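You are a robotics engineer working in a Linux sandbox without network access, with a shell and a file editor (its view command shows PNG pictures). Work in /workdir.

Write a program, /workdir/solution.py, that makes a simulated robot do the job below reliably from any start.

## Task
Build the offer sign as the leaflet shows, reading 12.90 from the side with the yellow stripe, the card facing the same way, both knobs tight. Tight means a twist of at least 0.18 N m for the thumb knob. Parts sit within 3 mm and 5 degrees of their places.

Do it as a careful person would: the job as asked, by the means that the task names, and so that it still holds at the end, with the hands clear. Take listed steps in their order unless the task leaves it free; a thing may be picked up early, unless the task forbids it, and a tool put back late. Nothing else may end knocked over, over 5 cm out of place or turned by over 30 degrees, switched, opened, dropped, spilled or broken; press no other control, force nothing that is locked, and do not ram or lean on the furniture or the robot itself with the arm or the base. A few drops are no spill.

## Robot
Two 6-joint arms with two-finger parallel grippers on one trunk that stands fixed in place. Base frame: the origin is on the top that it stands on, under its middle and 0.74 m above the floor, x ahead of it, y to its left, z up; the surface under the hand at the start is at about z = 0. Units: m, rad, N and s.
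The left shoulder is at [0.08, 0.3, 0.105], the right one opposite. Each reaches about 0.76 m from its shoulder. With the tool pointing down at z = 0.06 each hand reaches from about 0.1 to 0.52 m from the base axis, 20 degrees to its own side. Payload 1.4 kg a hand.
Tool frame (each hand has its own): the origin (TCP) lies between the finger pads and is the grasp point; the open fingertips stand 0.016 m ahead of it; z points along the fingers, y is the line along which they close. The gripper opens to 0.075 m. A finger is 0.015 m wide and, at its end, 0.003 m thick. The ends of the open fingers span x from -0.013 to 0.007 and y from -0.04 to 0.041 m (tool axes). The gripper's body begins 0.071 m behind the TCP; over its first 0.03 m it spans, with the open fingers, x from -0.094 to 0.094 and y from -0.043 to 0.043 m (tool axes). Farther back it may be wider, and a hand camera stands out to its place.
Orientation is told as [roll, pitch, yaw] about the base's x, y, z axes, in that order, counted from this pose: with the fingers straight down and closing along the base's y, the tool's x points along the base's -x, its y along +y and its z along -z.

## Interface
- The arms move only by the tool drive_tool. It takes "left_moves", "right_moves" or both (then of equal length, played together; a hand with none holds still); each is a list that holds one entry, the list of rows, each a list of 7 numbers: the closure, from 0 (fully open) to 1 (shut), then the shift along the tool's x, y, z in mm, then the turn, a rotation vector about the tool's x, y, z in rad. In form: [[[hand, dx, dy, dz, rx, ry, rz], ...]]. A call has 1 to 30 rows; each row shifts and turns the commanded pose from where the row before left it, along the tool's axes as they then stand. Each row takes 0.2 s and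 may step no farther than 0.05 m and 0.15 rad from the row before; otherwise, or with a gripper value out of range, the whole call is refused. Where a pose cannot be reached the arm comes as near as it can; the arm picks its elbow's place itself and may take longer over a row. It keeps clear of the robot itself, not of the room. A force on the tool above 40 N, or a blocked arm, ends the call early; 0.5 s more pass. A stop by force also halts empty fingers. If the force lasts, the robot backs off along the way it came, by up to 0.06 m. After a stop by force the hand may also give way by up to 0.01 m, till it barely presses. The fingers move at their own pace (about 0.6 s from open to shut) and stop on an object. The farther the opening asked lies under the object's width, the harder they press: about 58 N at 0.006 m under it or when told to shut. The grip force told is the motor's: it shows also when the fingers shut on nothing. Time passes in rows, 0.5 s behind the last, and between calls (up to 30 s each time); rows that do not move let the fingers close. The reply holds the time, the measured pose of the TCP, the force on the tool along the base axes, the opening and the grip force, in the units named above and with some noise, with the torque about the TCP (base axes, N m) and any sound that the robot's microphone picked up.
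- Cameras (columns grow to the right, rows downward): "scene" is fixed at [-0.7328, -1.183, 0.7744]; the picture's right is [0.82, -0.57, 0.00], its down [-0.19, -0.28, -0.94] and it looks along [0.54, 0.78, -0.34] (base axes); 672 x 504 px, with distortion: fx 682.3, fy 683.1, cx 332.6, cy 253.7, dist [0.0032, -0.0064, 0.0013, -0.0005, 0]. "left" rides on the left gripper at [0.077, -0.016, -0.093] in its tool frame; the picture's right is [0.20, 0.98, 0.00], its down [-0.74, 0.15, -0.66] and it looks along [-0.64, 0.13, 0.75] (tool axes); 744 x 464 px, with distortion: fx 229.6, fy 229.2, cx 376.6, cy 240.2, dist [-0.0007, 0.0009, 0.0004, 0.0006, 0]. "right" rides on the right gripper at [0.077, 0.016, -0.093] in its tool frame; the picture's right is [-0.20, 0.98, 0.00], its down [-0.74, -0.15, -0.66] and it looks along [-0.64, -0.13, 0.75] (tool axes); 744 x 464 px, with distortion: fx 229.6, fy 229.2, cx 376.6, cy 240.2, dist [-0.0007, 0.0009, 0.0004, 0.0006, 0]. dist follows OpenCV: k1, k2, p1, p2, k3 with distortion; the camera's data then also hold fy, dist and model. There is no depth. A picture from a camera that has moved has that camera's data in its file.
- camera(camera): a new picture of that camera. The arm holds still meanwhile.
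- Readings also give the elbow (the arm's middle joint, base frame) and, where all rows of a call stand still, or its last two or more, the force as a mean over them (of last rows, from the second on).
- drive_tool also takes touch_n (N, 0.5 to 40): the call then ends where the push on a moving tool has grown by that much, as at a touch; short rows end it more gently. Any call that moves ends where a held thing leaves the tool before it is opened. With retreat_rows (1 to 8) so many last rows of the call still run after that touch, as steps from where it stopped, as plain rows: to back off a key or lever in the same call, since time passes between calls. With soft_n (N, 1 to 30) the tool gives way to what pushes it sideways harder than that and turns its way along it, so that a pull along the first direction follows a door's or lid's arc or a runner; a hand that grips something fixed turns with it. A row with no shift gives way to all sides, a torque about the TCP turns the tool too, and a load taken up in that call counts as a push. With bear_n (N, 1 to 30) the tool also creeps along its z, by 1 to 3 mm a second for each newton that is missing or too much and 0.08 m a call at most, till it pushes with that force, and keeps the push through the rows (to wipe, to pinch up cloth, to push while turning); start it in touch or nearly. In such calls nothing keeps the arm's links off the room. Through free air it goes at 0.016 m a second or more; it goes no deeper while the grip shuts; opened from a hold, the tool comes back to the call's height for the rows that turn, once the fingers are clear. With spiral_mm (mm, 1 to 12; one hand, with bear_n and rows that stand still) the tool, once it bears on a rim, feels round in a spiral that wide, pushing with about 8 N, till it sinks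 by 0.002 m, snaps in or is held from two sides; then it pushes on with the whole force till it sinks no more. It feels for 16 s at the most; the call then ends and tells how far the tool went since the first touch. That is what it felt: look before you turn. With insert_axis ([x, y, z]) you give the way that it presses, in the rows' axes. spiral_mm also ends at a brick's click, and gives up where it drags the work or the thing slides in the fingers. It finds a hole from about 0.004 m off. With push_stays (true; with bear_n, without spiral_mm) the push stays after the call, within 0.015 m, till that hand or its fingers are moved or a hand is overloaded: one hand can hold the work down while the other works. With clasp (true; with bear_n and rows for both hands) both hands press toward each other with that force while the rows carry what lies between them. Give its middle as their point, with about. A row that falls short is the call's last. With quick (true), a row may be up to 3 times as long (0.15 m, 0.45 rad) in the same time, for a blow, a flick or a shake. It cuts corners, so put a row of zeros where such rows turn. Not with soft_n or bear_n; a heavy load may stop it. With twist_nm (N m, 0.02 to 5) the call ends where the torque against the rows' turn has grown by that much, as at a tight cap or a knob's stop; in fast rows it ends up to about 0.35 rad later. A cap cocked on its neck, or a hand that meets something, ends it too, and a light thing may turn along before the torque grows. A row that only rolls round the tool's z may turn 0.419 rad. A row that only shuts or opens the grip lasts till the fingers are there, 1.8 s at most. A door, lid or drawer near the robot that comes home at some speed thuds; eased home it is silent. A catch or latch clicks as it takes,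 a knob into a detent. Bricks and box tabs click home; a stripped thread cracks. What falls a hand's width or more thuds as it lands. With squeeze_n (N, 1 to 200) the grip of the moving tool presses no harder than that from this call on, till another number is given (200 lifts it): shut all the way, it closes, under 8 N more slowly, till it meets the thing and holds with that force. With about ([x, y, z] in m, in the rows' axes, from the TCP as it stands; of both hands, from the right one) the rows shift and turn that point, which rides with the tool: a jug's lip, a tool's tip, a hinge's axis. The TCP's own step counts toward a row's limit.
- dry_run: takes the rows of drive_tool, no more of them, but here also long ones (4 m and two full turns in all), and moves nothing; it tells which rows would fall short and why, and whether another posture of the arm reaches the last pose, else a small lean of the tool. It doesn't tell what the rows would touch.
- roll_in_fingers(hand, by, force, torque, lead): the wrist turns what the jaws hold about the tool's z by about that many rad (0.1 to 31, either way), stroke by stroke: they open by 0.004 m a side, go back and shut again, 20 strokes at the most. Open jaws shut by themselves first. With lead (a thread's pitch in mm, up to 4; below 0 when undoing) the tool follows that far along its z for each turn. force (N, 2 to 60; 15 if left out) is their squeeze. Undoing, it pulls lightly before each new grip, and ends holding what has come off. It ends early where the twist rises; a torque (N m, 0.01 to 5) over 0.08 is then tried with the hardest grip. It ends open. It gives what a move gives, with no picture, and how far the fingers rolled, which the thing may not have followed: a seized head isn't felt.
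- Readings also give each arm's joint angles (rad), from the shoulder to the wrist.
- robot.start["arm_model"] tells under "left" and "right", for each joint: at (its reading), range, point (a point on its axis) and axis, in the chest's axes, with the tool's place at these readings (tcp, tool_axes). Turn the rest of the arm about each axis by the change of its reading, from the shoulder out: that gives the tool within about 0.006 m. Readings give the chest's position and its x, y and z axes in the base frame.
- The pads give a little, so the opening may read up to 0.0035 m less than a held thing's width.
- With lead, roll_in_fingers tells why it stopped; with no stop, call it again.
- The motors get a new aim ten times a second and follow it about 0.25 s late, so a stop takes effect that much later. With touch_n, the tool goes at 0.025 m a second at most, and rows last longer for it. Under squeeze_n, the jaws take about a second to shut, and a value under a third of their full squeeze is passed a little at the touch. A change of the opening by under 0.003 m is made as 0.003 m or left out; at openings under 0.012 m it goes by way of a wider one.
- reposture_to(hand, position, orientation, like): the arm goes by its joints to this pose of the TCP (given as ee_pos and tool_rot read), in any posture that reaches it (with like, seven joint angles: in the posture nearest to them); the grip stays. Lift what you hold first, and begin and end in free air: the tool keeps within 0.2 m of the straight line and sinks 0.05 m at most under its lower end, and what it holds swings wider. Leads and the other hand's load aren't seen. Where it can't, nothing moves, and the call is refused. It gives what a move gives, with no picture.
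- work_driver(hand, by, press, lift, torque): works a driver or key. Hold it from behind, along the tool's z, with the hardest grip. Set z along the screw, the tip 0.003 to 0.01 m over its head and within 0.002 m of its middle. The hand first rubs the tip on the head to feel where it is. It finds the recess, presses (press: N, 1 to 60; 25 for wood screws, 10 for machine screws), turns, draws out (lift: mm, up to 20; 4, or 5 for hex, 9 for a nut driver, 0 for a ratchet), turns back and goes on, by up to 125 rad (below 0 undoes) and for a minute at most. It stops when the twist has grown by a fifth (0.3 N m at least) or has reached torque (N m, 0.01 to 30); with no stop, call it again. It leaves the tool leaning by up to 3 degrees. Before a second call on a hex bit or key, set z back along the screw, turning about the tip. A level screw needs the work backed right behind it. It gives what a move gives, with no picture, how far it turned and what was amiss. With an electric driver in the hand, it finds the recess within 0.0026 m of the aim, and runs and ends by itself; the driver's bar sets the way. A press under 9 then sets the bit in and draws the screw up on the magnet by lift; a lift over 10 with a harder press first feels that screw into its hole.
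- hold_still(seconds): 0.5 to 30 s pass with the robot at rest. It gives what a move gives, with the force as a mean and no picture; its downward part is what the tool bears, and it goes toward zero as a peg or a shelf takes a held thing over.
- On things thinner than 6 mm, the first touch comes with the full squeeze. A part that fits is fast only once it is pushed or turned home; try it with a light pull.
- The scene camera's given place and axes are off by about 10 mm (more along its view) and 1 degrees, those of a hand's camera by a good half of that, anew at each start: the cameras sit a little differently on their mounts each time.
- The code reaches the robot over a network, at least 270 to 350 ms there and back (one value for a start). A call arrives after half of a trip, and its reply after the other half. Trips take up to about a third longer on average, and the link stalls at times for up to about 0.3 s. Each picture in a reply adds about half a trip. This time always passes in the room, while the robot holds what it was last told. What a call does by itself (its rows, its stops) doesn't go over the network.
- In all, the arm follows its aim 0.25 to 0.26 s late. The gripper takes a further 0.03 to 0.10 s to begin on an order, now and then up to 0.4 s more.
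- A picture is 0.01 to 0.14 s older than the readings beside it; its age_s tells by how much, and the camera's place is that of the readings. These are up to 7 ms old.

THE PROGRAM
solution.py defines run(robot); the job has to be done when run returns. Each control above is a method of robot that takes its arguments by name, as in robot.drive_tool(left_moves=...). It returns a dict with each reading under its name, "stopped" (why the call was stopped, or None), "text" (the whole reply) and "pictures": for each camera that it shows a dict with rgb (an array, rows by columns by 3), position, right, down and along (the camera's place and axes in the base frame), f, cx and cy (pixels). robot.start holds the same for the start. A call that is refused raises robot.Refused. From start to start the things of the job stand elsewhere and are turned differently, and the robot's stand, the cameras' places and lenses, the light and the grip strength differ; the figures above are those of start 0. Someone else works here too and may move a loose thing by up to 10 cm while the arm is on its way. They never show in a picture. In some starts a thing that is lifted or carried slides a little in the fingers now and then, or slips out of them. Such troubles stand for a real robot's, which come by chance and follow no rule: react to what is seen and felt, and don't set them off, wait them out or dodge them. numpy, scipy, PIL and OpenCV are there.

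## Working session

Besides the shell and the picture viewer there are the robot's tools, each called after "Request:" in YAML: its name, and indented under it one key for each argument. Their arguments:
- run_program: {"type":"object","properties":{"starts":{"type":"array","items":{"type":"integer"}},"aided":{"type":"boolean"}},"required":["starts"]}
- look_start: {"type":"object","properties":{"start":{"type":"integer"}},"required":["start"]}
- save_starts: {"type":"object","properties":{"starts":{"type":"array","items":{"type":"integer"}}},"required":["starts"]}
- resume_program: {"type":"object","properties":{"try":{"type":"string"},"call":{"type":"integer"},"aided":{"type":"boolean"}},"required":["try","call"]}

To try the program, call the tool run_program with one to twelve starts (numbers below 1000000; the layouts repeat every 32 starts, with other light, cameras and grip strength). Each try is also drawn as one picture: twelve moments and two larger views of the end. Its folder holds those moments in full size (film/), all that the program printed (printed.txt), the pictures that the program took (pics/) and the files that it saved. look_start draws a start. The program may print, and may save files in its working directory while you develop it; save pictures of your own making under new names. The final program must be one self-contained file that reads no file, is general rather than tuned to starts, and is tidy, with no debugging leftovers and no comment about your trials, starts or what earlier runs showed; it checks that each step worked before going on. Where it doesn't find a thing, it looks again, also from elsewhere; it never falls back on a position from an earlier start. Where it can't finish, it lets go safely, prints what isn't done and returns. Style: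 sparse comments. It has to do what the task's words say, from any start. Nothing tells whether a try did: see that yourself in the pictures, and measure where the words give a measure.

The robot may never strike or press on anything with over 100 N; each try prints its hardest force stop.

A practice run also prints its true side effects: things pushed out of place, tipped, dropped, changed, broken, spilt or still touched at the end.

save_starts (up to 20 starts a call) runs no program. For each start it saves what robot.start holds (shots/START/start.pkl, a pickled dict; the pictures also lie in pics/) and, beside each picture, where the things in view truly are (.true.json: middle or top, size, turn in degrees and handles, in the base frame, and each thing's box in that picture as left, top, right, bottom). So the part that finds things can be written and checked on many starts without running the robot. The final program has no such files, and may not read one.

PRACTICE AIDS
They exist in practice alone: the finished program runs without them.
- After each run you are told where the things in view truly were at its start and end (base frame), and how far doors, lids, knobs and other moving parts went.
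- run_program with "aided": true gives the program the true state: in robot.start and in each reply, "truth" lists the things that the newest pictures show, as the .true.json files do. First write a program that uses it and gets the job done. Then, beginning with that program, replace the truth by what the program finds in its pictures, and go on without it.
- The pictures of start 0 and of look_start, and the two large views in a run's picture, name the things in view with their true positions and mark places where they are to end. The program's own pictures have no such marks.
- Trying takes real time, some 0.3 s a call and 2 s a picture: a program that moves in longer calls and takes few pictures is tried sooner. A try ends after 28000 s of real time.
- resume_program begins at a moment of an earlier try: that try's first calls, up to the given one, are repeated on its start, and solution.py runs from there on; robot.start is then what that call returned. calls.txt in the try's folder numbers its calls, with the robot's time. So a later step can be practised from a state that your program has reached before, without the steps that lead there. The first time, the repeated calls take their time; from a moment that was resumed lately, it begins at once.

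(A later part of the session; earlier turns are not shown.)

```bash
cd /workdir && grep -v ODD runs/039_start230/log.txt | tail -40 | cut -c1-200; cat src/k_grasp.py
```

```text
 246 check [ 0.9706  0.8235 -1.    ] tile . bel [189.1, 104.3, 25.1] tilt [0.7, -1.8] yaw 141.5 err [1.0, 1.1, 0.1] -0.5 t0
 248 check [ 0.9756  1.     -1.    ] tile . bel [189.1, 104.3, 25.1] tilt [1.0, -1.8] yaw 141.5 err [1.0, 1.1, 0.1] -0.5 t0
 250 at None tile . bel [189.1, 104.4, 25.1] tilt [0.9, -1.8] yaw 141.5 err [1.0, 1.1, 0.1] -0.5 t0
 252 residual [-0.      0.0001 -0.0007]
 252 residual [-0.      0.0001 -0.0007]
 253 gap 0.0133
 255 lifted None tile . bel [188.6, 105.5, 50.3] tilt [-2.9, 2.1] yaw 141.4 err [-0.2, 1.5, -0.7] 0.4 t0 hand [-4.6, 0.9, 23.8]
 257 watch 2.412
 262 both [0.8929 0.8182] tile . bel [-5.3, -1.5, 128.5] tilt [1.0, 1.0] yaw 0.4 err [0.4, 1.3, 0.5] 0.4 t0 hand [-4.4, -1.2, 23.8]
 265 both [0.7692 0.8095] tile . bel [-3.3, -0.9, 129.1] tilt [8.9, -1.0] yaw -0.6 err [0.2, 1.3, 1.1] 0.4 t1 hand [-4.7, -1.2, 24.1]
 266 down 0.010 -0.0019 tile . bel [-1.5, -0.7, 80.4] tilt [-0.5, 1.7] yaw -0.2 err [-0.1, 0.8, 0.4] -0.2 t0 hand [-4.9, -0.7, 23.4]
 267 down 0.010 0.0009 tile . bel [-2.5, 1.6, 83.2] tilt [4.3, -4.6] yaw -0.3 err [0.4, 0.2, 1.2] -0.3 t1 hand [-4.5, -0.1, 24.2]
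 268 down 0.000 0.0016 tile . bel [-2.2, 0.6, 73.9] tilt [4.2, -2.3] yaw -0.2 err [0.7, 0.6, 0.9] -0.2 t0 hand [-4.2, -0.5, 23.9]
 272 both [0.9706 0.8649] tile . bel [-2.4, 0.8, 73.4] tilt [1.8, -3.8] yaw -0.3 err [0.4, 0.8, 0.4] -0.3 t0
 275 plan [2.0136 1.     0.     0.    ] tile 2 bel [304.2, 112.3, 24.9] tilt [-2.6, -3.2] yaw -151.1 err [1.5, 2.0, -0.1] -0.1 t0
 282 check [ 0.8776 -1.      0.931   0.9362] tile 2 bel [304.2, 112.3, 24.9] tilt [-2.7, -3.6] yaw -151.1 err [1.5, 2.0, -0.1] -0.1 t0
 284 check [ 0.875  -1.      0.9375  0.8571] tile 2 bel [304.2, 112.3, 24.9] tilt [-2.8, -3.9] yaw -151.1 err [1.6, 2.0, -0.1] -0.1 t0
 286 at None tile 2 bel [304.2, 112.3, 24.9] tilt [-2.6, -4.2] yaw -151.1 err [1.6, 2.0, -0.1] -0.1 t0
 287 residual [ 0.0001 -0.0001 -0.0002]
 287 residual [ 0.0001 -0.0001 -0.0002]
 288 gap 0.0134
 290 lifted None tile 2 bel [305.7, 114.4, 47.0] tilt [2.6, 0.0] yaw -151.1 err [2.4, 1.9, -1.0] -0.1 t0 hand [-3.5, -0.4, 15.2]
 294 trouble: the tile 2 is not where it was None tile 2 bel [-141.5, -118.3, 157.0] tilt [231.6, -195.8] yaw -98.5
 294 trouble: the tile 2 is not where it was None tile 2 bel [-141.5, -118.3, 157.0] tilt [231.6, -195.8] yaw -98.5
 312 guess 0.2581
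 312 hit tile 2 [0.377 0.264 0.007] 0.868
 321 found None tile 2 bel [-153.1, -21.3, 7.8] tilt [-182.6, 983.2] yaw 10.5 err [1.0, -0.1, 0.8] 0.5 t90
 321 plan None tile 2 bel [-153.1, -21.3, 7.8] tilt [182.6, -983.2] yaw -169.5 err [1.0, -0.1, 0.8] 0.5 t90
 321 plan None tile 2 bel [-153.1, -21.3, 7.8] tilt [182.6, -983.2] yaw -169.5 err [1.0, -0.1, 0.8] 0.5 t90
Traceback (most recent call last):
  File "solution.py", line 3152, in drive_steps
    step();dump(job,'s%d.pkl'%k,None if k==0 else 3)
    ~~~~^^
  File "solution.py", line 2950, in fit_tiles
    self.install(tile, seats)
    ~~~~~~~~~~~~^^^^^^^^^^^^^
  File "solution.py", line 2908, in install
    raise OutOfReach(f"the {thing.name} is out of reach")
<run_path>.OutOfReach: the tile 2 is out of reach

# ---------------------------------------------------------------- choosing a grasp

TIP = np.array([0, 0, 0.016])
PAD = grid(np.linspace(-0.006, 0.006, 4), [0], np.linspace(0, 0.015, 5))
HAND_CORNERS = np.array([TIP, (-0.091, 0, -0.053), (0.105, 0, -0.1), (0, 0.045, -0.07), (0, -0.045, -0.07)])
OPENING, TIGHTEST, GRAZING = 0.012, 0.005, 0.002
# The hand reaches farthest where it leans until its camera nearly meets the table.
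LEANS = np.radians(np.r_[0:360:7.5, 48, 50, -48, -50])


class Grasps:
    """Poses of the tool in a part's frame, with the width between the fingers and a cost for each."""

    def __init__(self, shape):
        found = []
        for face, (across, centre, half, tips) in enumerate(self.faces(shape)):
            spins = across @ rot(1, LEANS) @ DOWN
            turns = np.concatenate([spins, spins @ rot(2, np.pi)])
            for tip in centre + tips @ across.T:
                tools = frame(tip - turned(turns, TIP), turns)
                share = (abs((apply(tools, PAD) - centre) @ across) <= half).all(-1).mean(1)
                found += [(tools[k], 2 * half[1], 0.8 * (1 - share[k]) + 2.5 * norm(tip), face * len(turns) + k)
                          for k in np.flatnonzero(share > 0.4)]
        poses, widths, costs, kinds = map(np.array, zip(*found))
        boxes = [(frame(box[:3]), box[3:]) for box in shape.boxes]
        palm = np.vstack([PALM, PALM * [1, -1, 1, 1]])
        fits = gaps_to_boxes(apply(poses, palm[:, :3]), palm[:, 3], boxes).min(1) > 0.01
        self.poses, self.widths, self.costs, self.kinds = poses[fits], widths[fits], costs[fits], kinds[fits]
        self.central = self.various(norm(apply(self.poses, TIP) - shape.boxes[0, :3]), None)

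    def various(self, costs, count):
        """The cheapest grasps that differ in their direction."""
        order = np.argsort(costs)[:np.isfinite(costs).sum()]
        return order[np.sort(np.unique(self.kinds[order], return_index=True)[1])][:count]

    @staticmethod
    def faces(shape):
        """Pairs of faces to pinch: their axes (y across), centre, half size and places for the fingertips."""
        centre, half = shape.boxes[0, :3], shape.boxes[0, 3:]
        if shape is KNOB:
            for across in rot(2, np.arange(18) * np.pi / 18):
                yield across, centre, np.array([0.014, 0.014, 0.0075]), grid([0], [0], [-0.005, -0.007, 0])
        elif shape is POST:
            for across in rot(2, np.array([0, QUARTER])):
                yield across, centre, half, grid([-0.004, 0, 0.004], [0], np.arange(-0.025, 0.062, 0.017))
        elif shape is CARD:
            yield np.eye(3), centre, half, grid(np.arange(-4, 5) * 0.017, [0], [0.017, 0.004, -0.01])
        elif shape.size[0] > 0.1:
            yield np.eye(3), centre, half, grid(np.linspace(-0.11, 0.11, 21), [0], np.array([3.2, 5, 7]) * MM - half[2])
            yield rot(0, QUARTER), centre, half[[0, 2, 1]], grid(np.linspace(-0.087, 0.087, 7), [0], [-0.004, 0.004])
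        else:
            heights = [-0.012, -0.002, 0.007, 0.013]
            yield np.eye(3), centre, half, np.vstack([grid(spaced(2 * half[0], 0.009, 1), [0], heights),
                                                      grid(spaced(2 * half[0] - 0.005, 0.0045, 1), [0], [0.0155])])
            yield rot(2, QUARTER), centre, half[[1, 0, 2]], grid([-0.003, 0, 0.003], [0], heights)


@cache
def grasps_of(shape):
    return Grasps(shape)


Plan = namedtuple("Plan", "cost arm grasp width seat")
LIFT = np.array([0.028 * EZ, 0 * EZ])
BACKING = frame(np.outer([0, 0.015, 0.035, 0.06], -EZ))


class Seat:
    """Where a part is let go, in the frame of what bears it, and the offsets by which it gets there."""

    def __init__(self, bearer, local, path=LIFT, cost=0, final=True):
        self.bearer, self.local, self.path, self.cost, self.final = bearer, local, np.array(path), cost, final

    def place(self):
        return self.bearer.T @ self.local

    def poses(self):
        return self.bearer.T @ shifted(self.local, self.path)


class Meeting(Seat):
    """A place in the air where the other hand takes a part over, with the given grasp."""

    def __init__(self, base, T, grasp, width):
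        super().__init__(base, inv(base.T) @ T, final=False)
        self.grasp, self.width = grasp, width


def room_between(arms, tools, gaps):
    """How far two arms stay apart while either of them backs off from its tool's pose."""
    postures = np.array([arm.solve(tool @ BACKING) for arm, tool in zip(arms, tools)])
    if not within_limits(postures, 0.1).all():
        return 0
    (first, radii), (second, _) = (arm.balls(q, gap) for arm, q, gap in zip(arms, postures, gaps))
    radii = radii + 0.012 * (np.arange(len(radii)) >= 2 * len(FINGER))
    return min(gaps_to_balls(first, radii, second[0], radii).min(), gaps_to_balls(second, radii, first[0], radii).min())


def lifted(T, path=LIFT):
    return np.array([shifted(T, lift) for lift in path])


class Grasper(Seeker):
    """Finds grasps that serve both where a part is and where it has to go."""

    least_room = TIGHTEST

    def lift_for(self, arm, thing):
        """Straight up, or a little inward too for what lies on the table at arm's length."""
        inward = (arm.home - pos(thing.T)) * [1, 1, 0]
        return LIFT[0] + 0.008 * unit(inward) * (norm(inward) > 0.58 and thing.T[2, 3] < 0.03)

    def fetch_costs(self, arm, thing):
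        return self.hold_costs(arm, thing, lifted(thing.T, [self.lift_for(arm, thing), 0 * EZ]))

    def hold_costs(self, arm, thing, path, among=slice(None)):
        """What it costs to hold a thing with each of the grasps all along a path; inf if it can't be."""
        grasps, boxes = grasps_of(thing.shape), self.obstacles([thing])
        poses, widths = (inv(thing.T)[None], arm.gap) if thing.arm else (grasps.poses[among], grasps.widths[among])
        tools = path[..., None, :, :] @ poses
        widths = np.broadcast_to(widths, tools.shape[1:-2]).ravel()
        stages = tools.reshape(len(path), -1, 4, 4)
        costs = np.where(stages[0, :, 2, 2] > 0.05, np.inf, 0)
        for stage in stages:
            left = np.flatnonzero(costs < np.inf)
            costs[left[~within_limits(arm.solve(stage[left]))]] = np.inf
        for stage, opening in [(stages[-1], OPENING)] + [(stage, 0) for stage in stages]:
            left = np.flatnonzero(costs < np.inf)
            q = arm.solve(stage[left])
            room = self.clearance(arm, q, widths[left] + opening, boxes, working=True, alone=True)
            slack = np.minimum(np.minimum(q - LOW, HIGH - q).min(1), (q[:, 2] - ELBOW_BEND - 0.15) / 2)
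            far = ramp(norm(pos(stage[left])[:, :2] - arm.home[:2]), 0.3, 0.7)
            cost = 1.5 * ramp(room, 0.02, TIGHTEST) ** 2 + ramp(slack, 0.25, 0.04) ** 2 + 0.6 * far
            costs[left] = np.where(room > self.least_room, np.maximum(costs[left], cost), np.inf)
        return costs.reshape(tools.shape[1:-2])

    def way_out(self, arm, thing, T, tool, gap, alone=True):
        """A tool pose clear of a thing at T, with a free straight way to it from the given one."""
        boxes = self.obstacles([thing]) + thing.boxes(T)
        along, back = tool[:3, 0], -tool[:3, 2]
        clearance = partial(self.clearance, arm, gap=gap, boxes=boxes, alone=alone)
        least = min(TIGHTEST, clearance(arm.solve(tool[None]), working=True)[0] - 0.001)
        best = None, 0.007
        for way in (unit(EZ + back), back, EZ, unit(back + along), unit(back - along), along, -along):
            poses = shifted(tool, np.arange(1, 9)[:, None] * 0.01 * way)
            q = arm.solve(poses)
            count = np.cumprod(within_limits(q, 0.02)).sum()
            count = np.cumprod(clearance(q[:count], working=True) > least).sum()
            for pose, room in zip(poses, clearance(q[:count])):
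                if room > best[1] + 0.001:
                    best = pose, room
                if room > 0.018:
                    return pose
        return best[0]

    def best_plan(self, thing, options):
        """The cheapest of (cost, arm, grasp's index, seat) whose approach and retreat are free too."""
        grasps = grasps_of(thing.shape)

        def serves(arm, k, T=thing.T):
            tool = T @ grasps.poses[k]
            if self.way_out(arm, thing, T, tool, grasps.widths[k] + OPENING) is None:
                return False
            return gap_to_feet(arm, arm.solve(tool[None]))[0] > 0.03 or self.drive.allows(arm, arm.solve(tool))

        fetches = cache(serves)
        options = sorted((option for option in options if option[0] < np.inf), key=lambda option: option[0])
        for cost, arm, k, seat in itertools.islice((option for option in options if fetches(*option[1:3])), 60):
            if serves(arm, k, seat.poses()[-1]):
                return Plan(cost, arm, grasps.poses[k], grasps.widths[k], seat)
        return None

    def free_spots(self, thing, turns, count=500, shared=False):
        """Poses in which a thing can be set down on the table, clear of all else; shared ones lie between the arms."""
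        places = grid(np.arange(0.02, 0.62, 0.01), np.arange(-0.7, 0.7, 0.01), [0])
        reach = np.array([norm(places - arm.home) for arm in self.arms])
        places = places[self.vacant(places + 0.005 * EZ, 0.06) & (reach.max(0) < 0.62 if shared else reach.min(0) < 0.5)]
        rests = RNG.choice(thing.shape.resting(turns), 4000)
        poses = frame(RNG.choice(places, 4000), rot(2, RNG.uniform(0, 2 * np.pi, 4000))) @ rests
        room = gaps_to_boxes(apply(poses, thing.shape.rim), 0, self.obstacles([thing])).min(1)
        return poses[room > (0.014 if shared else 0.022)][:count]

    def onward_costs(self, thing, spots, ahead, regrasps):
        """What it costs to go on from each spot, by way of so many other spots at most; ahead tells it for each grasp."""
        grasps, onward, tables = grasps_of(thing.shape), np.full(len(spots), np.inf), []
        above = (apply(spots[:30, None] @ grasps.poses, HAND_CORNERS)[..., 2].min(-1) > 0.001).any(0)
        for arm, costs in ahead.items():
            costs = np.where(above, costs, np.inf)
            among = np.r_[grasps.various(costs, 10), RNG.permutation(np.flatnonzero(costs < np.inf))[:12],
                          RNG.permutation(grasps.central[above[grasps.central]])[:60 * regrasps]]
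            tables.append((costs[among], grasps.costs[among] + 3, self.hold_costs(arm, thing, lifted(spots), among)))
        for straight, again, holds in tables * (1 + 2 * regrasps):
            held = np.minimum(straight, again + (onward[:, None] + holds).min(0, initial=np.inf) if regrasps else np.inf)
            onward = np.minimum(onward, (held + holds).min(1, initial=np.inf))
        return onward

    def misgivings(self, arm, tools):
        """Extra cost for grasps like those that have been tried already."""
        return sum(ramp(norm(between(tool, tools) * [8, 8, 8, 1, 1, 1]), 0.6, 0.1) for each, tool in self.tried if each is arm)

    def plan(self, thing, seats, by_table=False):
        """A plan that takes a thing to one of seats, or else one that sets it down where it is fewer grasps from them."""
        grasps = grasps_of(thing.shape)
        fetch = {arm: grasps.costs + self.misgivings(arm, thing.T @ grasps.poses) + self.fetch_costs(arm, thing)
                 for arm in self.arms}
        bring = {arm: np.array([seat.cost + self.hold_costs(arm, thing, seat.poses()) for seat in seats])
                 for arm in self.arms}
        totals = {arm: fetch[arm] + bring[arm].min(0) for arm in self.arms}
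        direct = self.best_plan(thing, [(totals[arm][k], arm, k, seats[bring[arm][:, k].argmin()])
                                        for arm in self.arms for k in np.argsort(totals[arm])[:60] if not by_table])
        ahead = {arm: grasps.costs + costs.min(0) for arm, costs in bring.items()}
        upright, floor = thing.T[2, 2] > 0.9, min(map(np.min, ahead.values()))
        if thing.shape in IN_HOLDER and upright or direct and direct.cost < floor + 1.3:
            return direct
        if min(map(np.min, fetch.values())) == np.inf:
            return None
        usual, any_way = stances_of(thing.shape)
        by_spots, by_air = partial(self.table_options, thing, fetch, ahead), self.meeting_options(thing, fetch, ahead)
        if upright:
            detours = by_spots(usual, 0), by_spots(usual, 2), by_spots(usual, 2), by_air
        else:
            detours = by_spots(usual, 0), by_air, by_spots(np.vstack([usual, usual, any_way]), 2)
        for options in itertools.chain(*detours):
            plan = self.best_plan(thing, [o for o in options if not direct or o[0] + 0.5 < 2 * direct.cost])
            if plan or direct:
                return plan or direct
        return direct

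    def table_options(self, thing, fetch, ahead, turns, regrasps):
        """Batches of options to set a thing down, the handiest spots first."""
        spots = np.vstack([self.free_spots(thing, turns, 500 - 125 * regrasps),
                           self.free_spots(thing, turns, 75 * regrasps, shared=True)])
        onward = self.onward_costs(thing, spots, ahead, regrasps)
        handy = np.argsort(onward)[:np.isfinite(onward).sum()]
        for k in range(0, len(handy), 60):
            yield self.set_down_options(thing, fetch, spots[handy[k:k + 60]], 2 * onward[handy[k:k + 60]])

    def meeting_options(self, thing, fetch, ahead):
        """Batches of options to pass a thing to the other hand, so that this can stand it on the table, or seat it too."""
        grasps, spots = grasps_of(thing.shape), self.free_spots(thing, stances_of(thing.shape)[0], 30)
        for _ in range(3):
            options = []
            for arm, taker in (self.arms, self.arms[::-1]):
                first, seating, standing = (grasps.various(costs + RNG.uniform(0, 1, len(costs)), count) for costs, count
                                            in ((fetch[arm], 24), (ahead[taker], 12), (grasps.costs, 100)))
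                second = np.r_[seating, standing]
                rested = self.hold_costs(taker, thing, lifted(spots), second).min(0, initial=np.inf)
                onward = rested + np.minimum(ahead[taker][second], grasps.costs[second] + 1)
                kept = np.argsort(onward)[:30]
                options += self.meetings(arm, thing, first, second[kept], fetch[arm][first, None] + onward[kept])
            yield options

    def meetings(self, arm, thing, first, second, costs):
        """For each pair of a giver's and a taker's grasp, the option with the best place to meet at."""
        grasps, arms = grasps_of(thing.shape), (arm, self.other(arm))
        poses = frame(RNG.uniform([0.22, -0.1, 0.18], [0.48, 0.1, 0.38], (1500, 3)),
                      Rotation.from_quat(RNG.normal(size=(1500, 4))).as_matrix())
        giving, taking = (self.hold_costs(each, thing, poses[None], among) for each, among in zip(arms, (first, second)))
        totals = costs + giving[:, :, None] + taking[:, None]
        for a, b in np.argwhere(totals.min(0) < np.inf):
            pair, k = [first[a], second[b]], totals[:, a, b].argmin()
            room = room_between(arms, poses[k] @ grasps.poses[pair], grasps.widths[pair] + OPENING)
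            if room > TIGHTEST:
                yield (totals[k, a, b] + 3 * ramp(room, 0.03, TIGHTEST), arm, pair[0],
                       Meeting(self.base, poses[k], grasps.poses[pair[1]], grasps.widths[pair[1]]))

    def set_down_options(self, thing, fetch, spots, costs):
        seats, options = [Seat(self.base, inv(self.base.T) @ spot, final=False) for spot in spots], []
        for arm in self.arms:
            among = grasps_of(thing.shape).various(fetch[arm], 50)
            totals = costs[:, None] + fetch[arm][among] + self.hold_costs(arm, thing, lifted(spots), among)
            options += [(totals[i, k], arm, among[k], seats[i]) for i, k in np.argwhere(totals < np.inf)]
        return options
```

View /workdir/runs/039_start230/film.png

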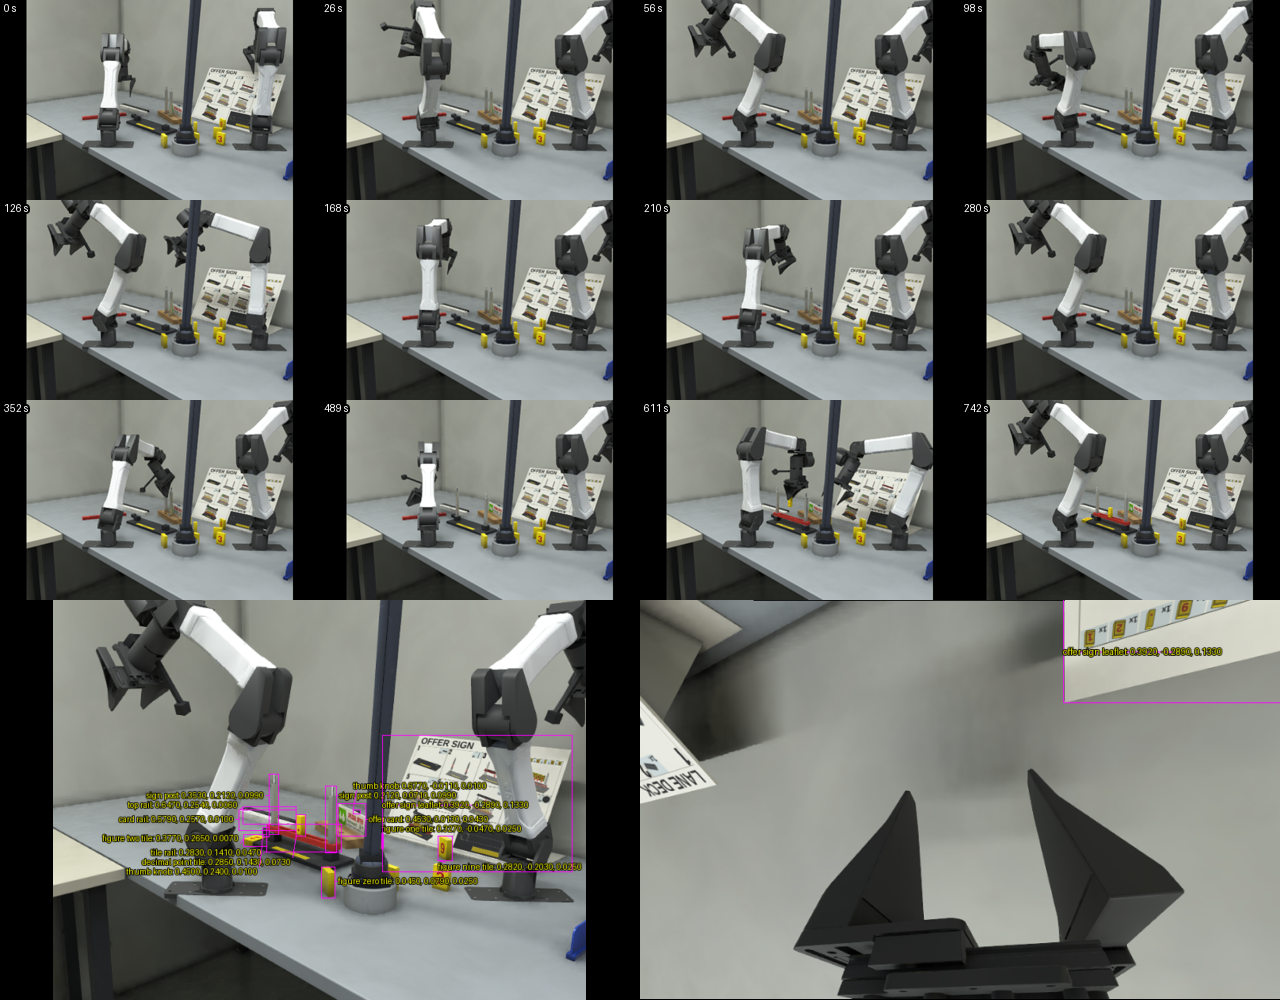

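```bash
cd /workdir && cat src/q_rake.py src/j3_seek.py; cat dev/off.py
```

```text
# ---------------------------------------------------------------- drawing far things nearer

Stroke = namedtuple("Stroke", "cost arm poses press pushed")
# How far past the thing's middle and under its top the fingertips go, their push, the stroke's length and a cost.
RAKINGS = [(past, 0.007, 0, past + length, 10 * past - 15 * length) for past, length in grid([0.024, 0.034, 0.048], [0.04, 0.1])]
RAKINGS.append((0.007, -0.002, 4, 0.035, 3))


class Raker(Turner):
    """Draws a thing that lies too far away to be grasped over the table, with the shut fingers behind it or on it."""

    def rake_strokes(self, arm, thing, low):
        fixed = self.obstacles(low)
        swing, pitch, roll = grid(np.arange(-0.6, 0.61, 0.15), np.arange(0.3, 1, 0.08), [-1.6, 0, 1.6]).T
        offsets = [0, -0.2, 0.2, -0.35, 0.35] if thing in self.rails else [0]
        for offset, veer, raking in itertools.product(offsets, [0, -0.3, 0.3, -0.6, 0.6], RAKINGS):
            past, depth, press, length, cost = raking
            spot = apply(thing.T, offset * thing.shape.size * EX) * [1, 1, 2]
            bearing = np.arctan2(*(spot - arm.home)[1::-1])
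            pull = -length * rot(2, bearing + veer)[:, 0]
            swept = apply(shifted(thing.T, np.outer(np.linspace(0.2, 0.9, 8), pull)), thing.shape.rim)
            turns = rot(2, bearing + swing) @ rot(1, -pitch) @ rot(2, roll) @ DOWN
            stages = np.array([0.03 * EZ, 0 * EZ, pull / 2, pull, pull + 0.03 * EZ])[:, None]
            poses = frame(spot - past * unit(pull) - depth * EZ + stages - turns @ TIP, turns)
            q = arm.solve(poses)
            room = 1.0 * (within_limits(q).all(0) & (gaps_to_boxes(swept, 0, fixed).min() > 0.015))
            for stage, boxes in zip(q, [self.obstacles([thing] if press else [])] * 2 + [fixed] * 3):
                left = room > 0.008
                room[left] = np.minimum(room[left], self.clearance(arm, stage[left], 0, boxes, working=True, alone=True))
            pushed = [each for each in low if each is not thing and gaps_to_boxes(swept, 0, each.boxes()).min() < 0.01]
            costs = (cost + pitch + abs(swing) / 2 + ramp(room, 0.025, 0.008) + ramp(q[1, :, 2] - ELBOW_BEND, 0.7, 0.2)
                     + 3 * norm(spot - arm.home) - 2 * abs(offset) + abs(veer) + 2 * len(pushed))
            for k in np.flatnonzero(room > 0.008):
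                yield Stroke(costs[k], arm, poses[:, k], press, pushed)

    def best_stroke(self, thing):
        low = [each for each in self.loose_things() if each in (thing, *self.rails, *self.knobs)]
        strokes = [stroke for arm in self.arms if thing.T[2, 3] < 0.016 for stroke in self.rake_strokes(arm, thing, low)]
        return min(strokes, key=lambda stroke: stroke.cost, default=None)

    def rake(self, thing, stroke):
        """Gives the things that have been moved."""
        arm, drive = stroke.arm, self.drive
        pull, poses = pos(stroke.poses[3]) - pos(stroke.poses[1]), inv(thing.T) @ stroke.poses
        note("rake " + arm.name, [stroke.cost, stroke.press, norm(pull), len(stroke.pushed)], thing)
        self.park(self.other(arm))
        self.go(arm, self.stand_off(arm, thing.T @ poses[0], 0.06))
        self.check_table(arm, thing)
        drive.grip(arm, 0, LIGHT_GRIP)
        poses = thing.T @ poses
        self.go(arm, arm.solve(poses[0]))
        drive.line(arm, poses[1], push=0)
        note("landed", r1(apply(inv(thing.T) @ arm.tool(), TIP)), thing)
        for T in poses[[1, 3]]:
            drive.line(arm, T, 0.003, drive.lead(arm, arm.solve(T), -stroke.press * EZ, TIP))
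            note("dragged", r1(apply(inv(thing.T) @ arm.tool(), TIP)), thing)
        drive.line(arm, shifted(arm.tool(), 0.03 * EZ), push=0)
        for each in (thing, *stroke.pushed):
            self.put(each, shifted(each.T, 0.7 * pull))
        return [thing, *stroke.pushed]
# ---------------------------------------------------------------- finding things again

LYING = 0.042
FALLEN = np.array([1, 1, 1, 15, 15, 15]) * 1e-3
CUBE_TURNS = np.reshape(sorted(Rotation.create_group("O").as_matrix(), key=lambda R: R[:, 2] @ [1, 2, 3]), (6, 4, 3, 3))


class Traces:
    """How far each pixel of a picture is from an edge that no known thing explains, for each of eight slants."""

    def __init__(self, picture, view, known):
        self.picture, self.view = picture, view
        image = cv2.GaussianBlur(np.sqrt(picture.rgb.astype(np.float32) + 15), (0, 0), 0.8)
        dx, dy = (np.int16(20 * cv2.Sobel(image, -1, *order)) for order in ((1, 0), (0, 1)))
        edges = cv2.Canny(dx, dy, 25, 45, L2gradient=True) * view
        for thing in known:
            ends = apply(inv(picture.pose()) @ thing.pose(), thing.shape.edges[:, :6].reshape(-1, 2, 3))
            cv2.polylines(edges, picture.pixels(ends).round().astype(np.int32), False, 0, 3)
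        slant = np.angle(((dx + 1j * dy) ** 2).sum(-1)) / 2 + QUARTER
        blanks = [(edges == 0) | (abs(wrap(slant - k * np.pi / 8, np.pi)) > 0.33) for k in range(8)]
        self.apart = np.float16([cv2.distanceTransform(np.uint8(blank), cv2.DIST_L2, 3).clip(0, 99) for blank in blanks])

    def match(self, shape, poses, slack):
        """For each pose: how well the shape's edges lie within slack of the picture's, and how much of it shows."""
        M = np.float32(inv(self.picture.pose()) @ poses)
        middles, runs, *faces, outline_only = np.split(shape.dashes, [3, 6, 9, 12], 1)
        first, second = (pos(inv(M)) @ face.T - (middles * face).sum(1) for face in faces)
        seen, runs = apply(M, middles), runs @ axes(M).swapaxes(-1, -2)
        runs = runs[..., :2] - seen[..., :2] * runs[..., 2:] / seen[..., 2:]
        outer = norm(runs) * (first * second < 0)
        inner = norm(runs) * ramp(np.minimum(first, second) / norm(seen), 0.05, 0.3) * (1 - outline_only.T)
        slants = np.round(np.arctan2(runs[..., 1], runs[..., 0]) * 8 / np.pi).astype(int)
        x, y = np.moveaxis(np.clip(self.picture.pixels(seen) + 0.5, 0, self.picture.last).astype(int), -1, 0)
        width = 1 + slack * self.picture.focal[0] / np.maximum(seen[..., 2], 0.05)
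        along, across = (1 / (1 + (self.apart[(slants + turn) % 8, y, x] / width) ** 2) for turn in (0, 4))
        found, shown = along - across / 2, (outer * self.view[y, x]).sum(1) + 1e-6
        fits = ((found * outer + 0.6 * (found - 0.25) * inner) * self.view[y, x]).sum(1) / shown
        if shape.colour != METAL:
            fits *= 0.3 + 0.7 * np.maximum(colour_match(self.picture, shape, poses, self.view)[0], 0)
        return fits, shown / (outer.sum(1) + 1e-4)


def trace_score(shape, traces, slack, poses):
    fits, shown = np.moveaxis([each.match(shape, poses, slack) for each in traces], 1, 0)
    above_table = ramp(poses[:, 2, 3] - shape.resting(axes(poses))[:, 2, 3], -0.012, -0.001)
    return (fits * shown).sum(0) / (shown.sum(0) + 1) * above_table


def strewn(shape, centre, radius):
    """Random poses about centre, a little tilted, on the table or as if on something."""
    count = int(250000 * radius)
    spots = np.c_[centre[:2] + RNG.uniform(-radius, radius, (count, 2)), RNG.choice([0, 0, 0.012, 0.024], count)]
    tilts = exp_rot(RNG.normal(size=(count, 3)) * RNG.uniform(0, 0.3, (count, 1)))
    turns = rot(2, RNG.uniform(0, 2 * np.pi, count)) @ RNG.choice(rests_of(shape), count)
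    return shifted(shape.resting(tilts @ turns), spots)


class Seeker(Reader):
    """Looks for things that have been moved or dropped, and tells how they lie."""

    def traces(self, sought):
        low = [thing for thing in self.known() if thing.pose()[2, 3] < 0.02 and thing is not sought]
        return {picture: Traces(picture, self.open_view(picture, [sought, *low]), low) for picture in self.pictures}

    def trace(self, shape, poses, traces):
        """The pose near the given ones, however tilted, that fits the traces best, and its score."""
        near = [traces[picture] for picture in self.nearest_views(poses[0], traces, 5)]
        shift, spin = np.maximum(shape.size / 12, 0.005), np.minimum(0.012 / norm(shape.size * (1 - np.eye(3))), 0.35)
        for slack, rounds in ((0.003, (1.2, 1, 0.6)), (0.0004, (0.6, 0.4, 0.25, 0.15, 0.1, 0.06))):
            step = block_diag(axes(poses[0]) * shift, axes(poses[0]) * spin)
            T, score = climb(partial(trace_score, shape, near, slack), poses, step, rounds, keep=6)
            poses = T[None]
        return T, score

    def likeliest(self, thing, poses):
        """Of the poses, as they are or laid flat: the one whose edges show best, and the share of them that shows."""
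        trials, boxes = [], self.boxes([thing])
        for T in poses:
            for pose, doubt in ((T, 0.05), (nearest_rest(thing.shape, T), 0)):
                self.put(thing, pose, FALLEN)
                counts, shares = np.array([(len(Outline(picture, thing.shape, pose, boxes).points) + 1e-6,
                                            self.track(picture, thing, need=np.inf) or 0.3)
                                           for picture in self.nearest_views(poses[0], self.pictures, 5)]).T
                trials.append((pose, np.average(shares, weights=counts) - doubt, counts.sum()))
        level = 0.72 * max(share for _, share, _ in trials)
        return max(trials, key=lambda trial: (trial[1] - level) * trial[2])[:2]

    def stance(self, thing, T, traces):
        return self.likeliest(thing, [T] + [self.trace(thing.shape, T @ frame(R=turns), traces)[0] for turns in CUBE_TURNS])

    def rummage(self, thing, centre, radius):
        """The likeliest pose of a thing that may lie on others or lean on them, with its score and its edges' share."""
        shape, traces, hits = thing.shape, self.traces(thing), []
        poses = strewn(shape, centre, radius)
        scores = [trace_score(shape, traces.values(), 0.006, part) for part in np.array_split(poses, len(poses) // 1000)]
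        poses = poses[np.argsort(-np.concatenate(scores))[:3000]]
        poses = poses[self.room_for(shape, poses) > -0.008]
        while len(poses) and len(hits) < 14:
            close = norm(pos(poses) - pos(poses[0])) < 0.02 + shape.size.max() / 8
            T, score = self.trace(shape, poses[close][:30], traces)
            hits.append((T, score * ramp(self.room_for(shape, T), -0.009, -0.003)))
            poses = poses[~close]
        T, score = max(hits, key=lambda hit: (hit[1] + 0.1) * self.support(thing, hit[0], self.pictures, FALLEN))
        T, share = self.stance(thing, T, traces)
        note("rummage %s" % np.round(pos(T), 3), [score, share], None)
        thing.T = None
        return T, score, share

    def examine(self, thing):
        """Look at a thing that has tumbled from above and from two sides, to tell which way up it lies."""
        points = apply(thing.T, grid([-0.5, 0, 0.5], [-0.5, 0.5], [-0.5, 0, 0.5]) * thing.shape.size)
        sideways = unit(np.cross(thing.T[:3, thing.shape.size.argmax()] + 0.01 * EX, EZ))

        def merit(way, shown, rays, q):
            ray = rays.mean(1)
            return 3 * shown.mean(1) * ramp(norm(ray), 0.7, 0.15) * ramp(unit(ray) @ unit(way), 0.3, 1)

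        for way in (EZ, 0.7 * EZ + sideways, 0.7 * EZ - sideways):
            self.best_view(points, partial(merit, way), [thing])
        self.settle_on(thing, self.stance(thing, thing.T, self.traces(thing))[0], self.pictures, FALLEN)

    def follow_hunch(self, thing, hunches, least):
        T, score, share = max(hunches, key=lambda hunch: (hunch[1] + 0.17) * hunch[2])
        if score * share > least:
            self.tumbled.add(thing)
            self.put(thing, T, FALLEN)

    def find_again(self, things, guesses=()):
        """Look for things that are no longer where they were: at the poses guessed for the first, nearby, everywhere."""
        first, centre = things[0], pos(things[0].pose())
        stowed = self.stowed if first is self.holder else []
        for arm in sorted(self.arms, key=lambda arm: norm(pos(arm.tool()) - centre), reverse=True):
            self.park(arm)
        for thing in [*things, *stowed]:
            thing.T = None
        heights = [0.05] + [pos(T)[2] + first.shape.size[2] / 2 for T in guesses] + [0.165] * len(stowed)
        self.unseen = self.unseen + [(inv(self.base.T) @ frame(centre * [1, 1, 0]), np.r_[0.2, 0.2, max(heights) - 0.01])]
        self.pictures, hunches = [], {thing: [] for thing in things}
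        try:
            for radius, times, least in ((0.17, 2.5, 0.52), (0.17, 5, 0.38), (0.35, 3, 0.38), (0.8, 3, 0.38)):
                self.cover(centre, radius, times, self.take_in)
                share, T = max(((self.support(first, T, self.pictures, STANDING), T) for T in guesses if first.T is None),
                               key=lambda hit: hit[0], default=(0, None))
                note("guess", share, None)
                for thing in things[int(share > 0.7):]:
                    turns = np.array([R for R in rests_of(thing.shape) if R[2, 2] > -0.5 or thing in self.tumbled])
                    self.assign([thing], [thing.shape], self.pictures, centre, radius, turns, least)
                if first.T is None and share > 0.55:
                    self.settle_on(first, T, self.pictures, STANDING)
                for thing in things:
                    if thing.T is None and least < 0.5:
                        hunches[thing].append(self.rummage(thing, centre, radius if radius < 0.5 else 0.17))
                        self.follow_hunch(thing, hunches[thing], 0.19 if radius < 0.5 else 0.06)
                if all(thing.T is not None for thing in things):
                    break
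            if stowed and first.T is not None:
                self.fill_holder(self.pictures)
        finally:
            self.unseen.pop()
import sys;sys.path.insert(0,'/workdir/tools');sys.path.insert(0,'/workdir/dev')
import build;build.load(['/workdir/dev/common.py'])
from sol import *
import sol,pickle,time,glob
from mont import mont
def draw(p,items,k=1,boxes=[],flip=True):
    im=cv2.resize(np.ascontiguousarray(p.rgb[...,::-1].astype(np.uint8)),None,fx=k,fy=k,interpolation=cv2.INTER_CUBIC)
    for shape,T in items:
        o=Outline(p,shape,T,boxes)
        if not len(o.points): continue
        u,n,J=o.project(T);d,w=o.nearest_edges(u,n,2)
        for ui,di,wi in zip(u,d,w):
            x,y=np.round((ui+.5)*k-.5).astype(int);c=(255,0,0) if wi==0 else (0,255,0) if abs(di)<.8 else (255,0,255)
            if k>1: cv2.circle(im,(int(x),int(y)),1,c,-1)
            else: im[y:y+2,x:x+2]=c
    return im[::-1,::-1].copy() if flip else im
def cmap(p):
    pal=np.array([(255,0,0),(255,255,255),(0,0,255),(0,255,255),(0,255,0),(0,100,200),(0,0,0)],np.float32)
    return (np.clip(np.moveaxis(p.colours,0,-1).astype(np.float32).clip(0,40)/40@pal,0,255)*(.3+.7*p.free[...,None])).astype(np.uint8)[::-1,::-1].copy()
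def crop(p,point,size=60,k=5,items=[],gamma=1):
    u=p.pixels(apply(inv(p.pose()),point));im=draw(p,items,k,flip=False)
    im=cv2.getRectSubPix(im,(size*k,size*k),tuple(((u+.5)*k).tolist()))[::-1,::-1].copy()
    return (255*(im/255.)**gamma).astype(np.uint8)
def latest(s,name='survey.pkl'): return sorted(glob.glob(f'/workdir/runs/*_start{s}/{name}'))[-1]
def lines(p,items,k,point,size):
    """zoomed crop with thin model edges"""
    u0=p.pixels(apply(inv(p.pose()),point));M=np.array([[k,0,size*k/2-k*u0[0]],[0,k,size*k/2-k*u0[1]]])
    im=cv2.warpAffine(np.ascontiguousarray(p.rgb[...,::-1]),M,(size*k,size*k),flags=cv2.INTER_CUBIC)
    for shape,T in items:
        o=Outline(p,shape,T,[])
        if len(o.points):
            for u in o.project(T)[0]: cv2.circle(im,tuple(np.round((M@np.r_[u,1])*4).astype(int).tolist()),5,(0,255,0) if shape is not BASE else (255,0,255),-1,cv2.LINE_AA,2)
    return im[::-1,::-1].copy()
def sheet(ims,n,name='a'):
    ims=list(ims)
    while len(ims)%n: ims.append(ims[0]*0)
    cv2.imwrite(f'/workdir/view/{name}.png',np.vstack([np.hstack(ims[k:k+n]) for k in range(0,len(ims),n)]))
SH={'base':BASE,'holder':HOLDER,'card':CARD,'post':POST,'knob':KNOB,'tile rail':TILE_RAIL,'card rail':CARD_RAIL,'top rail':TOP_RAIL,'leaflet':LEAFLET}
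def true_items(job):
    G=job.base.T@inv(tpose([t for t in job.truth if t['name']=='sign base'][0]));out=[]
    for t in job.truth:
        n=tname(t['name']);T=G@tpose(t)
        if n=='tile': out.append((TILES[MARK[t['name'].split()[1]]],T))
        elif n=='leaflet': out.append((LEAFLET,T@frame((0,-0.0295,0),LEAFLET_LEAN)))
        elif n in SH: out.append((SH[n],T))
    return out
sol.Dev=sol.Reader
import json
def load_pic(job,d,n,gap=0.075):
    arm=job.arms[n.endswith('right')];s=json.load(open(f'/workdir/runs/{d}/pics/{n}.json'));s['rgb']=cv2.imread(f'/workdir/runs/{d}/pics/{n}.png')[...,::-1].copy()
    arm.q=joint_angles(shifted(camera_told(s)@job.drive.tool_from_camera[arm],-arm.home));arm.gap=gap;arm.way=np.zeros(6)
    return Picture(arm,job.arms,s)
import os
def pic_names(d):
    """call number -> picture name"""
    calls=[int(l.split()[0]) for l in open(f'/workdir/runs/{d}/calls.txt') if l.split() and l.split()[0].isdigit() and l.split()[-1]=='camera']
    pics=sorted([f[:-4] for f in os.listdir(f'/workdir/runs/{d}/pics') if f.endswith('png') and not f.startswith('000')],key=lambda f:int(f.split('_')[0]))
    return dict(zip(calls,pics[-len(calls):]))
def raw(d,call): 
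    return cv2.imread(f'/workdir/runs/{d}/pics/{pic_names(d)[call]}.png')[::-1,::-1].copy()
def looks(run):
    f=open(f'/workdir/runs/{run}/looks.pkl','rb');out={}
    while True:
        try: j=Upk(f).load()
        except EOFError: return out
        out[j.call]=j
def tightest(j,arm,tool,gap,skip,n=3):
    q=arm.solve(tool[None]);c,r=arm.balls(q,gap);out=[]
    for t in j.known():
        if t in skip: continue
        g=gaps_to_boxes(c,r,t.boxes())[0];k=g.argmin()
        if g[k]<.02: out.append((round(g[k]*1000,1),t.name,r1(apply(inv(tool),c[0,k])),round(r[k]*1000,1)))
    return sorted(out)[:n]
```

```bash
cd /workdir && export OMP_NUM_THREADS=1 && sed -n 1,176p src/c_shapes.py; nproc; cat dev/par.sh; ls dev
```

```text
# ---------------------------------------------------------------- the parts' shapes

DARK, WHITE, RED, YELLOW, GREEN, WOOD, METAL = range(7)
QUARTER = np.pi / 2
UPRIGHT = np.eye(3)[None]
SPOKES, FACETS = rot(2, (np.arange(24) + [[0], [0.5]]) * np.pi / 12)[..., 0]


class Shape:
    """Edges to be found in pictures, boxes to keep clear of, and a coloured skin.

    It is given in mm with z from the foot, and kept in m about its middle. x runs along
    the part, and its printed side faces -y.
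    """

    def __init__(self, size, colour):
        self.size, self.colour = np.array(size) * MM, colour
        self.edges, self.boxes = np.zeros((0, 13)), np.zeros((0, 6))
        self.skin, self.halo = np.zeros((0, 7)), np.zeros((0, 10))
        self.badge = None

    def point(self, p):
        return np.asarray(p, float) * MM - self.size[2] / 2 * EZ

    def edge(self, a, b, face, other, outline_only=False):
        self.edges = np.vstack([self.edges, np.r_[self.point(a), self.point(b), face, other, outline_only]])

    def box(self, size, at=(0, 0, 0), edges=True, foot=True, painted=True, solid=True):
        half = np.array(size) / 2
        middle = at + half[2] * EZ
        if solid:
            self.boxes = np.vstack([self.boxes, np.r_[self.point(middle), half * MM]])
        for i, j, k in ((0, 1, 2), (1, 2, 0), (2, 0, 1)):
            u, v, w = np.eye(3)[[i, j, k]]
            for a, b in grid([-1, 1], [-1, 1]):
                centre = middle + a * half[i] * u + b * half[j] * v
                if edges and (foot or centre[2] > at[2]):
                    self.edge(centre - half[k] * w, centre + half[k] * w, a * u, b * v)
                for t in spaced(size[k], 30, 2) if painted else ():
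                    p = self.point(centre + 5 * (a * u + b * v) + t * w)
                    self.halo = np.vstack([self.halo, np.r_[p, a * u, b * v, min(size[k] / 2, 30)]])
            for a in (-1, 1) if painted else ():
                face = self.spots(middle + a * half[k] * w, size[i] * u, size[j] * v, a * w)
                self.skin = np.vstack([self.skin, face])
        return self

    def spots(self, middle, u, v, face):
        steps = grid(*(np.linspace(-1, 1, max(round(n / 24), 1 + (n > 10) + (n > 26))) * (n > 10) * (n / 2 - 3.5)
                       for n in (norm(u), norm(v))))
        area = norm(u) * norm(v) / len(steps)
        return np.array([np.r_[self.point(middle + a * unit(u) + b * unit(v)), face, area] for a, b in steps])

    def loop(self, corners, face):
        for a, b in zip(corners, np.roll(corners, -1, 0)):
            self.edge(a, b, face, face)
        return self

    def patch(self, middle, size, face=EZ, colour=None):
        u, v = size[0] * EX, size[1] * np.cross(face, EX)
        if colour is not None:
            kept = (self.skin[:, 3:6] @ face < 0.5) | (
                abs((self.skin[:, :3] - self.point(middle)) @ unit(np.array([u, v])).T)
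                > (np.array(size) / 2 + 2) * MM).any(1)
            self.skin = self.skin[kept]
            self.badge = colour, self.spots(middle, u, v, face)
        return self.loop([middle + (a * u + b * v) / 2 for a, b in ((-1, -1), (1, -1), (1, 1), (-1, 1))], face)

    def rod(self, radius, foot, top):
        for spoke, before, after in zip(SPOKES, np.roll(FACETS, 1, 0), FACETS):
            self.edge(radius * spoke + foot * EZ, radius * spoke + top * EZ, before, after, outline_only=True)
        return self

    def ring(self, radius, z, face):
        for a, b, facet in zip(SPOKES, np.roll(SPOKES, -1, 0), FACETS):
            self.edge(radius * a + z * EZ, radius * b + z * EZ, facet, face)
        return self

    @cached_property
    def rim(self):
        """Points all over the shape's edges, to test it against obstacles while it is carried."""
        return np.vstack([box[:3] + grid(*(np.linspace(-h, h, int(h / 0.011) + 2) for h in box[3:]))
                          for box in self.boxes])

    @cached_property
    def dashes(self):
        """The edges cut into short pieces, each given by its middle and its run in place of its ends."""
        pieces = []
        for a, b, rest in zip(*np.split(self.edges, [3, 6], 1)):
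            steps = spaced(1, max(self.size.max() / 8, 0.015) / norm(b - a), 1)
            pieces += [np.r_[a + (t + 0.5) * (b - a), (b - a) / len(steps), rest] for t in steps]
        return np.array(pieces, np.float32)

    @cached_property
    def weight(self):
        return 9.81 * (2400 if self.colour == METAL else 850) * 8 * self.boxes[:, 3:].prod(1).sum()

    def resting(self, turns):
        """The shape's poses on the table, turned as given."""
        return frame(-(turns[..., 2, :] @ self.edges[:, :3].T).min(-1, keepdims=True) * EZ, turns)


def spaced(length, step, least):
    count = max(round(length / step), least)
    return ((np.arange(count) + 0.5) / count - 0.5) * length


def rail(height, colour):
    return Shape((236, 24, height), colour).box((236, 24, height))


SPAN = 100
BASE = Shape((260, 96, 36), DARK).box((260, 96, 12)).patch((0, -35, 15), (121, 17), EZ, YELLOW)
TILE_RAIL = rail(14, RED).patch((0, 0, 14), (160, 15))
CARD_RAIL = rail(20, WHITE).patch((0, 0, 20), (171, 4.6)).patch((0, 0, 0), (160, 15), -EZ)
TOP_RAIL = rail(12, DARK).patch((0, 0, 0), (171, 4.6), -EZ)
for end in (-SPAN, SPAN):
    BASE.box((26, 26, 24), (end, 0, 12), foot=False, painted=False).patch((end, 0, 36), (12.8, 12.8))
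    TILE_RAIL.patch((end, 0, 14), (12.7, 12.7)).patch((end, 0, 0), (12.7, 12.7), -EZ)
    CARD_RAIL.patch((end, 0, 20), (12.8, 12.8)).patch((end, 0, 0), (12.8, 12.8), -EZ)
    TOP_RAIL.loop(3.75 * SPOKES[::3] + (end, 0, 12), EZ).loop(3.75 * SPOKES[::3] + (end, 0, 0), -EZ)
POST = (Shape((20, 20, 170), METAL).box((12, 12, 148)).box((20, 20, 4), (0, 0, 22), painted=False)
        .rod(3, 148, 170).ring(3, 170, EZ).box((5, 5, 22), (0, 0, 148), edges=False, painted=False))
HOLDER = Shape((200, 80, 24), WOOD).box((200, 80, 24))
CARD = Shape((170, 4, 62), WHITE).box((170, 4, 62)).patch((-55, -2, 30.5), (50, 49), -EY, GREEN)
KNOB = (Shape((28, 28, 20), DARK).box((23, 23, 14), (0, 0, 6), edges=False, solid=False)
        .ring(12.5, 20, EZ).rod(13.8, 6.5, 18).ring(13.5, 6, -EZ).rod(7.5, 0, 6).ring(7.2, 0, -EZ).loop(3 * SPOKES[::3], -EZ))
for size, z in (((18, 18, 13), 6.5), ((25, 9, 13), 6.5), ((9, 25, 13), 6.5), ((10, 10, 6.5), 0)):
    KNOB.box(size, (0, 0, z), edges=False, painted=False)
TILE_WIDTHS = {"1": 31, "2": 35, ".": 17, "9": 36, "0": 37, "3": 34, "6": 36}
TILES = {mark: Shape((width, 14, 50), YELLOW).box((width, 14, 50)) for mark, width in TILE_WIDTHS.items()}
LEAFLET = (Shape((420, 2, 297), WHITE).box((420, 2, 297)).patch((100.5, -1, 47), (181, 65), -EY, DARK)
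           .box((420, 70, 200), (0, 36, 0), edges=False, painted=False))
LEAFLET_LEAN = rot(0, -0.47)
HALF_TURNS = np.array([np.eye(3), rot(0, np.pi), rot(1, np.pi), rot(2, np.pi)])


def rests_of(shape):
    """The turns in which a shape may be found on the table, but for its yaw and for half turns."""
    if shape is POST:
        return rot(1, np.array([QUARTER]))
    if shape is CARD:
        return rot(0, np.array([-QUARTER]))
    if shape is KNOB:
        return rot(0, np.array([0, 0.75, QUARTER, np.pi]))
    if shape in TILES.values():
        return np.array([np.eye(3), rot(0, -QUARTER), rot(1, QUARTER)])
    return UPRIGHT if shape is HOLDER else rot(0, np.array([0, QUARTER]))


def stances_of(shape):
    """The turns in which a shape may be set down: the usual ones, and all."""
    turns = rests_of(shape)[:, None] @ HALF_TURNS
    return turns[0, turns[0, :, 2, 2] > -0.5], turns[abs(turns[..., 2, :]).max(-1) > 0.99]


def nearest_rest(shape, T):
    """The pose flat on the table that is most like T."""
    if shape is KNOB:
        T = T @ frame(R=rot(2, np.arctan2(-T[2, 0], T[2, 1])))
    rests = shape.resting(np.vstack(rests_of(shape)[:, None] @ HALF_TURNS))
    rest = rests[(rests[:, 2, :3] @ T[2, :3]).argmax()]
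    return frame(pos(T) * [1, 1, 0], rot(2, yaw_of(T @ inv(rest)))) @ rest


def open_fingers(side):
    """The edges of the open fingers that stand out against the room in the hand's own camera."""
    shape, toward_lens = Shape((0, 0, 0), METAL), unit(np.array([0.7, 0, -0.7]))
    lines = [(k, a, b) for k in (-1, 1) for a, b in (((7, 2.85, 15), (7, 7.63, -12)),
                                                     ((7, 7.63, -12), (7, 23, -48.7)),
                                                     ((-7.1, 0, 14.2), (-54.1, 2.36, -41.6)))]
    lines += [(1, (6, 0, 15.7), (-6, 0, 14.3)), (-1, (4, 24.4, -62.6), (-27, 24.4, -62.6)),
              (1, (4, 26, -68.8), (-18, 26, -68.8))]
    for k, *ends in lines:
        a, b = (np.array(ends) + [0, 37.45, 0]) * [1, k * side, 1]
        shape.edge(a, b, toward_lens, toward_lens)
    return shape
1
# par.sh script items... : run on two cores
s=$1;shift;a=();b=();k=0;for x in "$@";do if ((k++%2));then a+=($x);else b+=($x);fi;done
export OMP_NUM_THREADS=1;python $s "${a[@]}" >/tmp/a.txt 2>&1 & python $s "${b[@]}" >/tmp/b.txt 2>&1;wait;cat /tmp/b.txt /tmp/a.txt
a1.py
a2.py
a3.py
a4.py
a5.py
a6.py
a7.py
addlay.py
allplans.sh
bases.py
body.py
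body2.py
body3.py
body4.py
both.py
both2.py
bring.py
bring2.py
camfit.py
common.py
fall.py
far.py
flip.py
k6.py
lay.py
lg.sh
lock.py
lying.py
off.py
offs.py
par.sh
plans.py
plans2.py
r_all.py
r_card.py
r_drops.py
r_droptest.py
r_flip.py
r_guard.py
r_hand.py
r_knob.py
r_knob2.py
r_post.py
r_probe.py
r_rail.py
r_res.py
r_settle.py
r_side.py
r_survey.py
r_tiles.py
rec.py
reg.py
reg2.py
reg3.py
reg4.py
rel.py
routes.py
show.py
survey.py
t1.py
t2.py
t3.py
t4.py
t5.py
t6.py
v1.py
v10.py
v11.py
v12.py
v13.py
v14.py
v15.py
v16.py
v17.py
v18.py
v19.py
v2.py
v20.py
v21.py
v22.py
v3.py
v4.py
v5.py
v6.py
v7.py
v8.py
v9.py
w1.py
w2.py
w3.py
w4.py
w5.py
w6.py
w7.py
when.py
why.py
x1.py
x2.py
x3.py
y1.py
y2.py
y3.py
y4.py
y5.py
y6.py
y7.py
y8.py
z1.py
z2.py
z3.py
z4.py
z5.py
```

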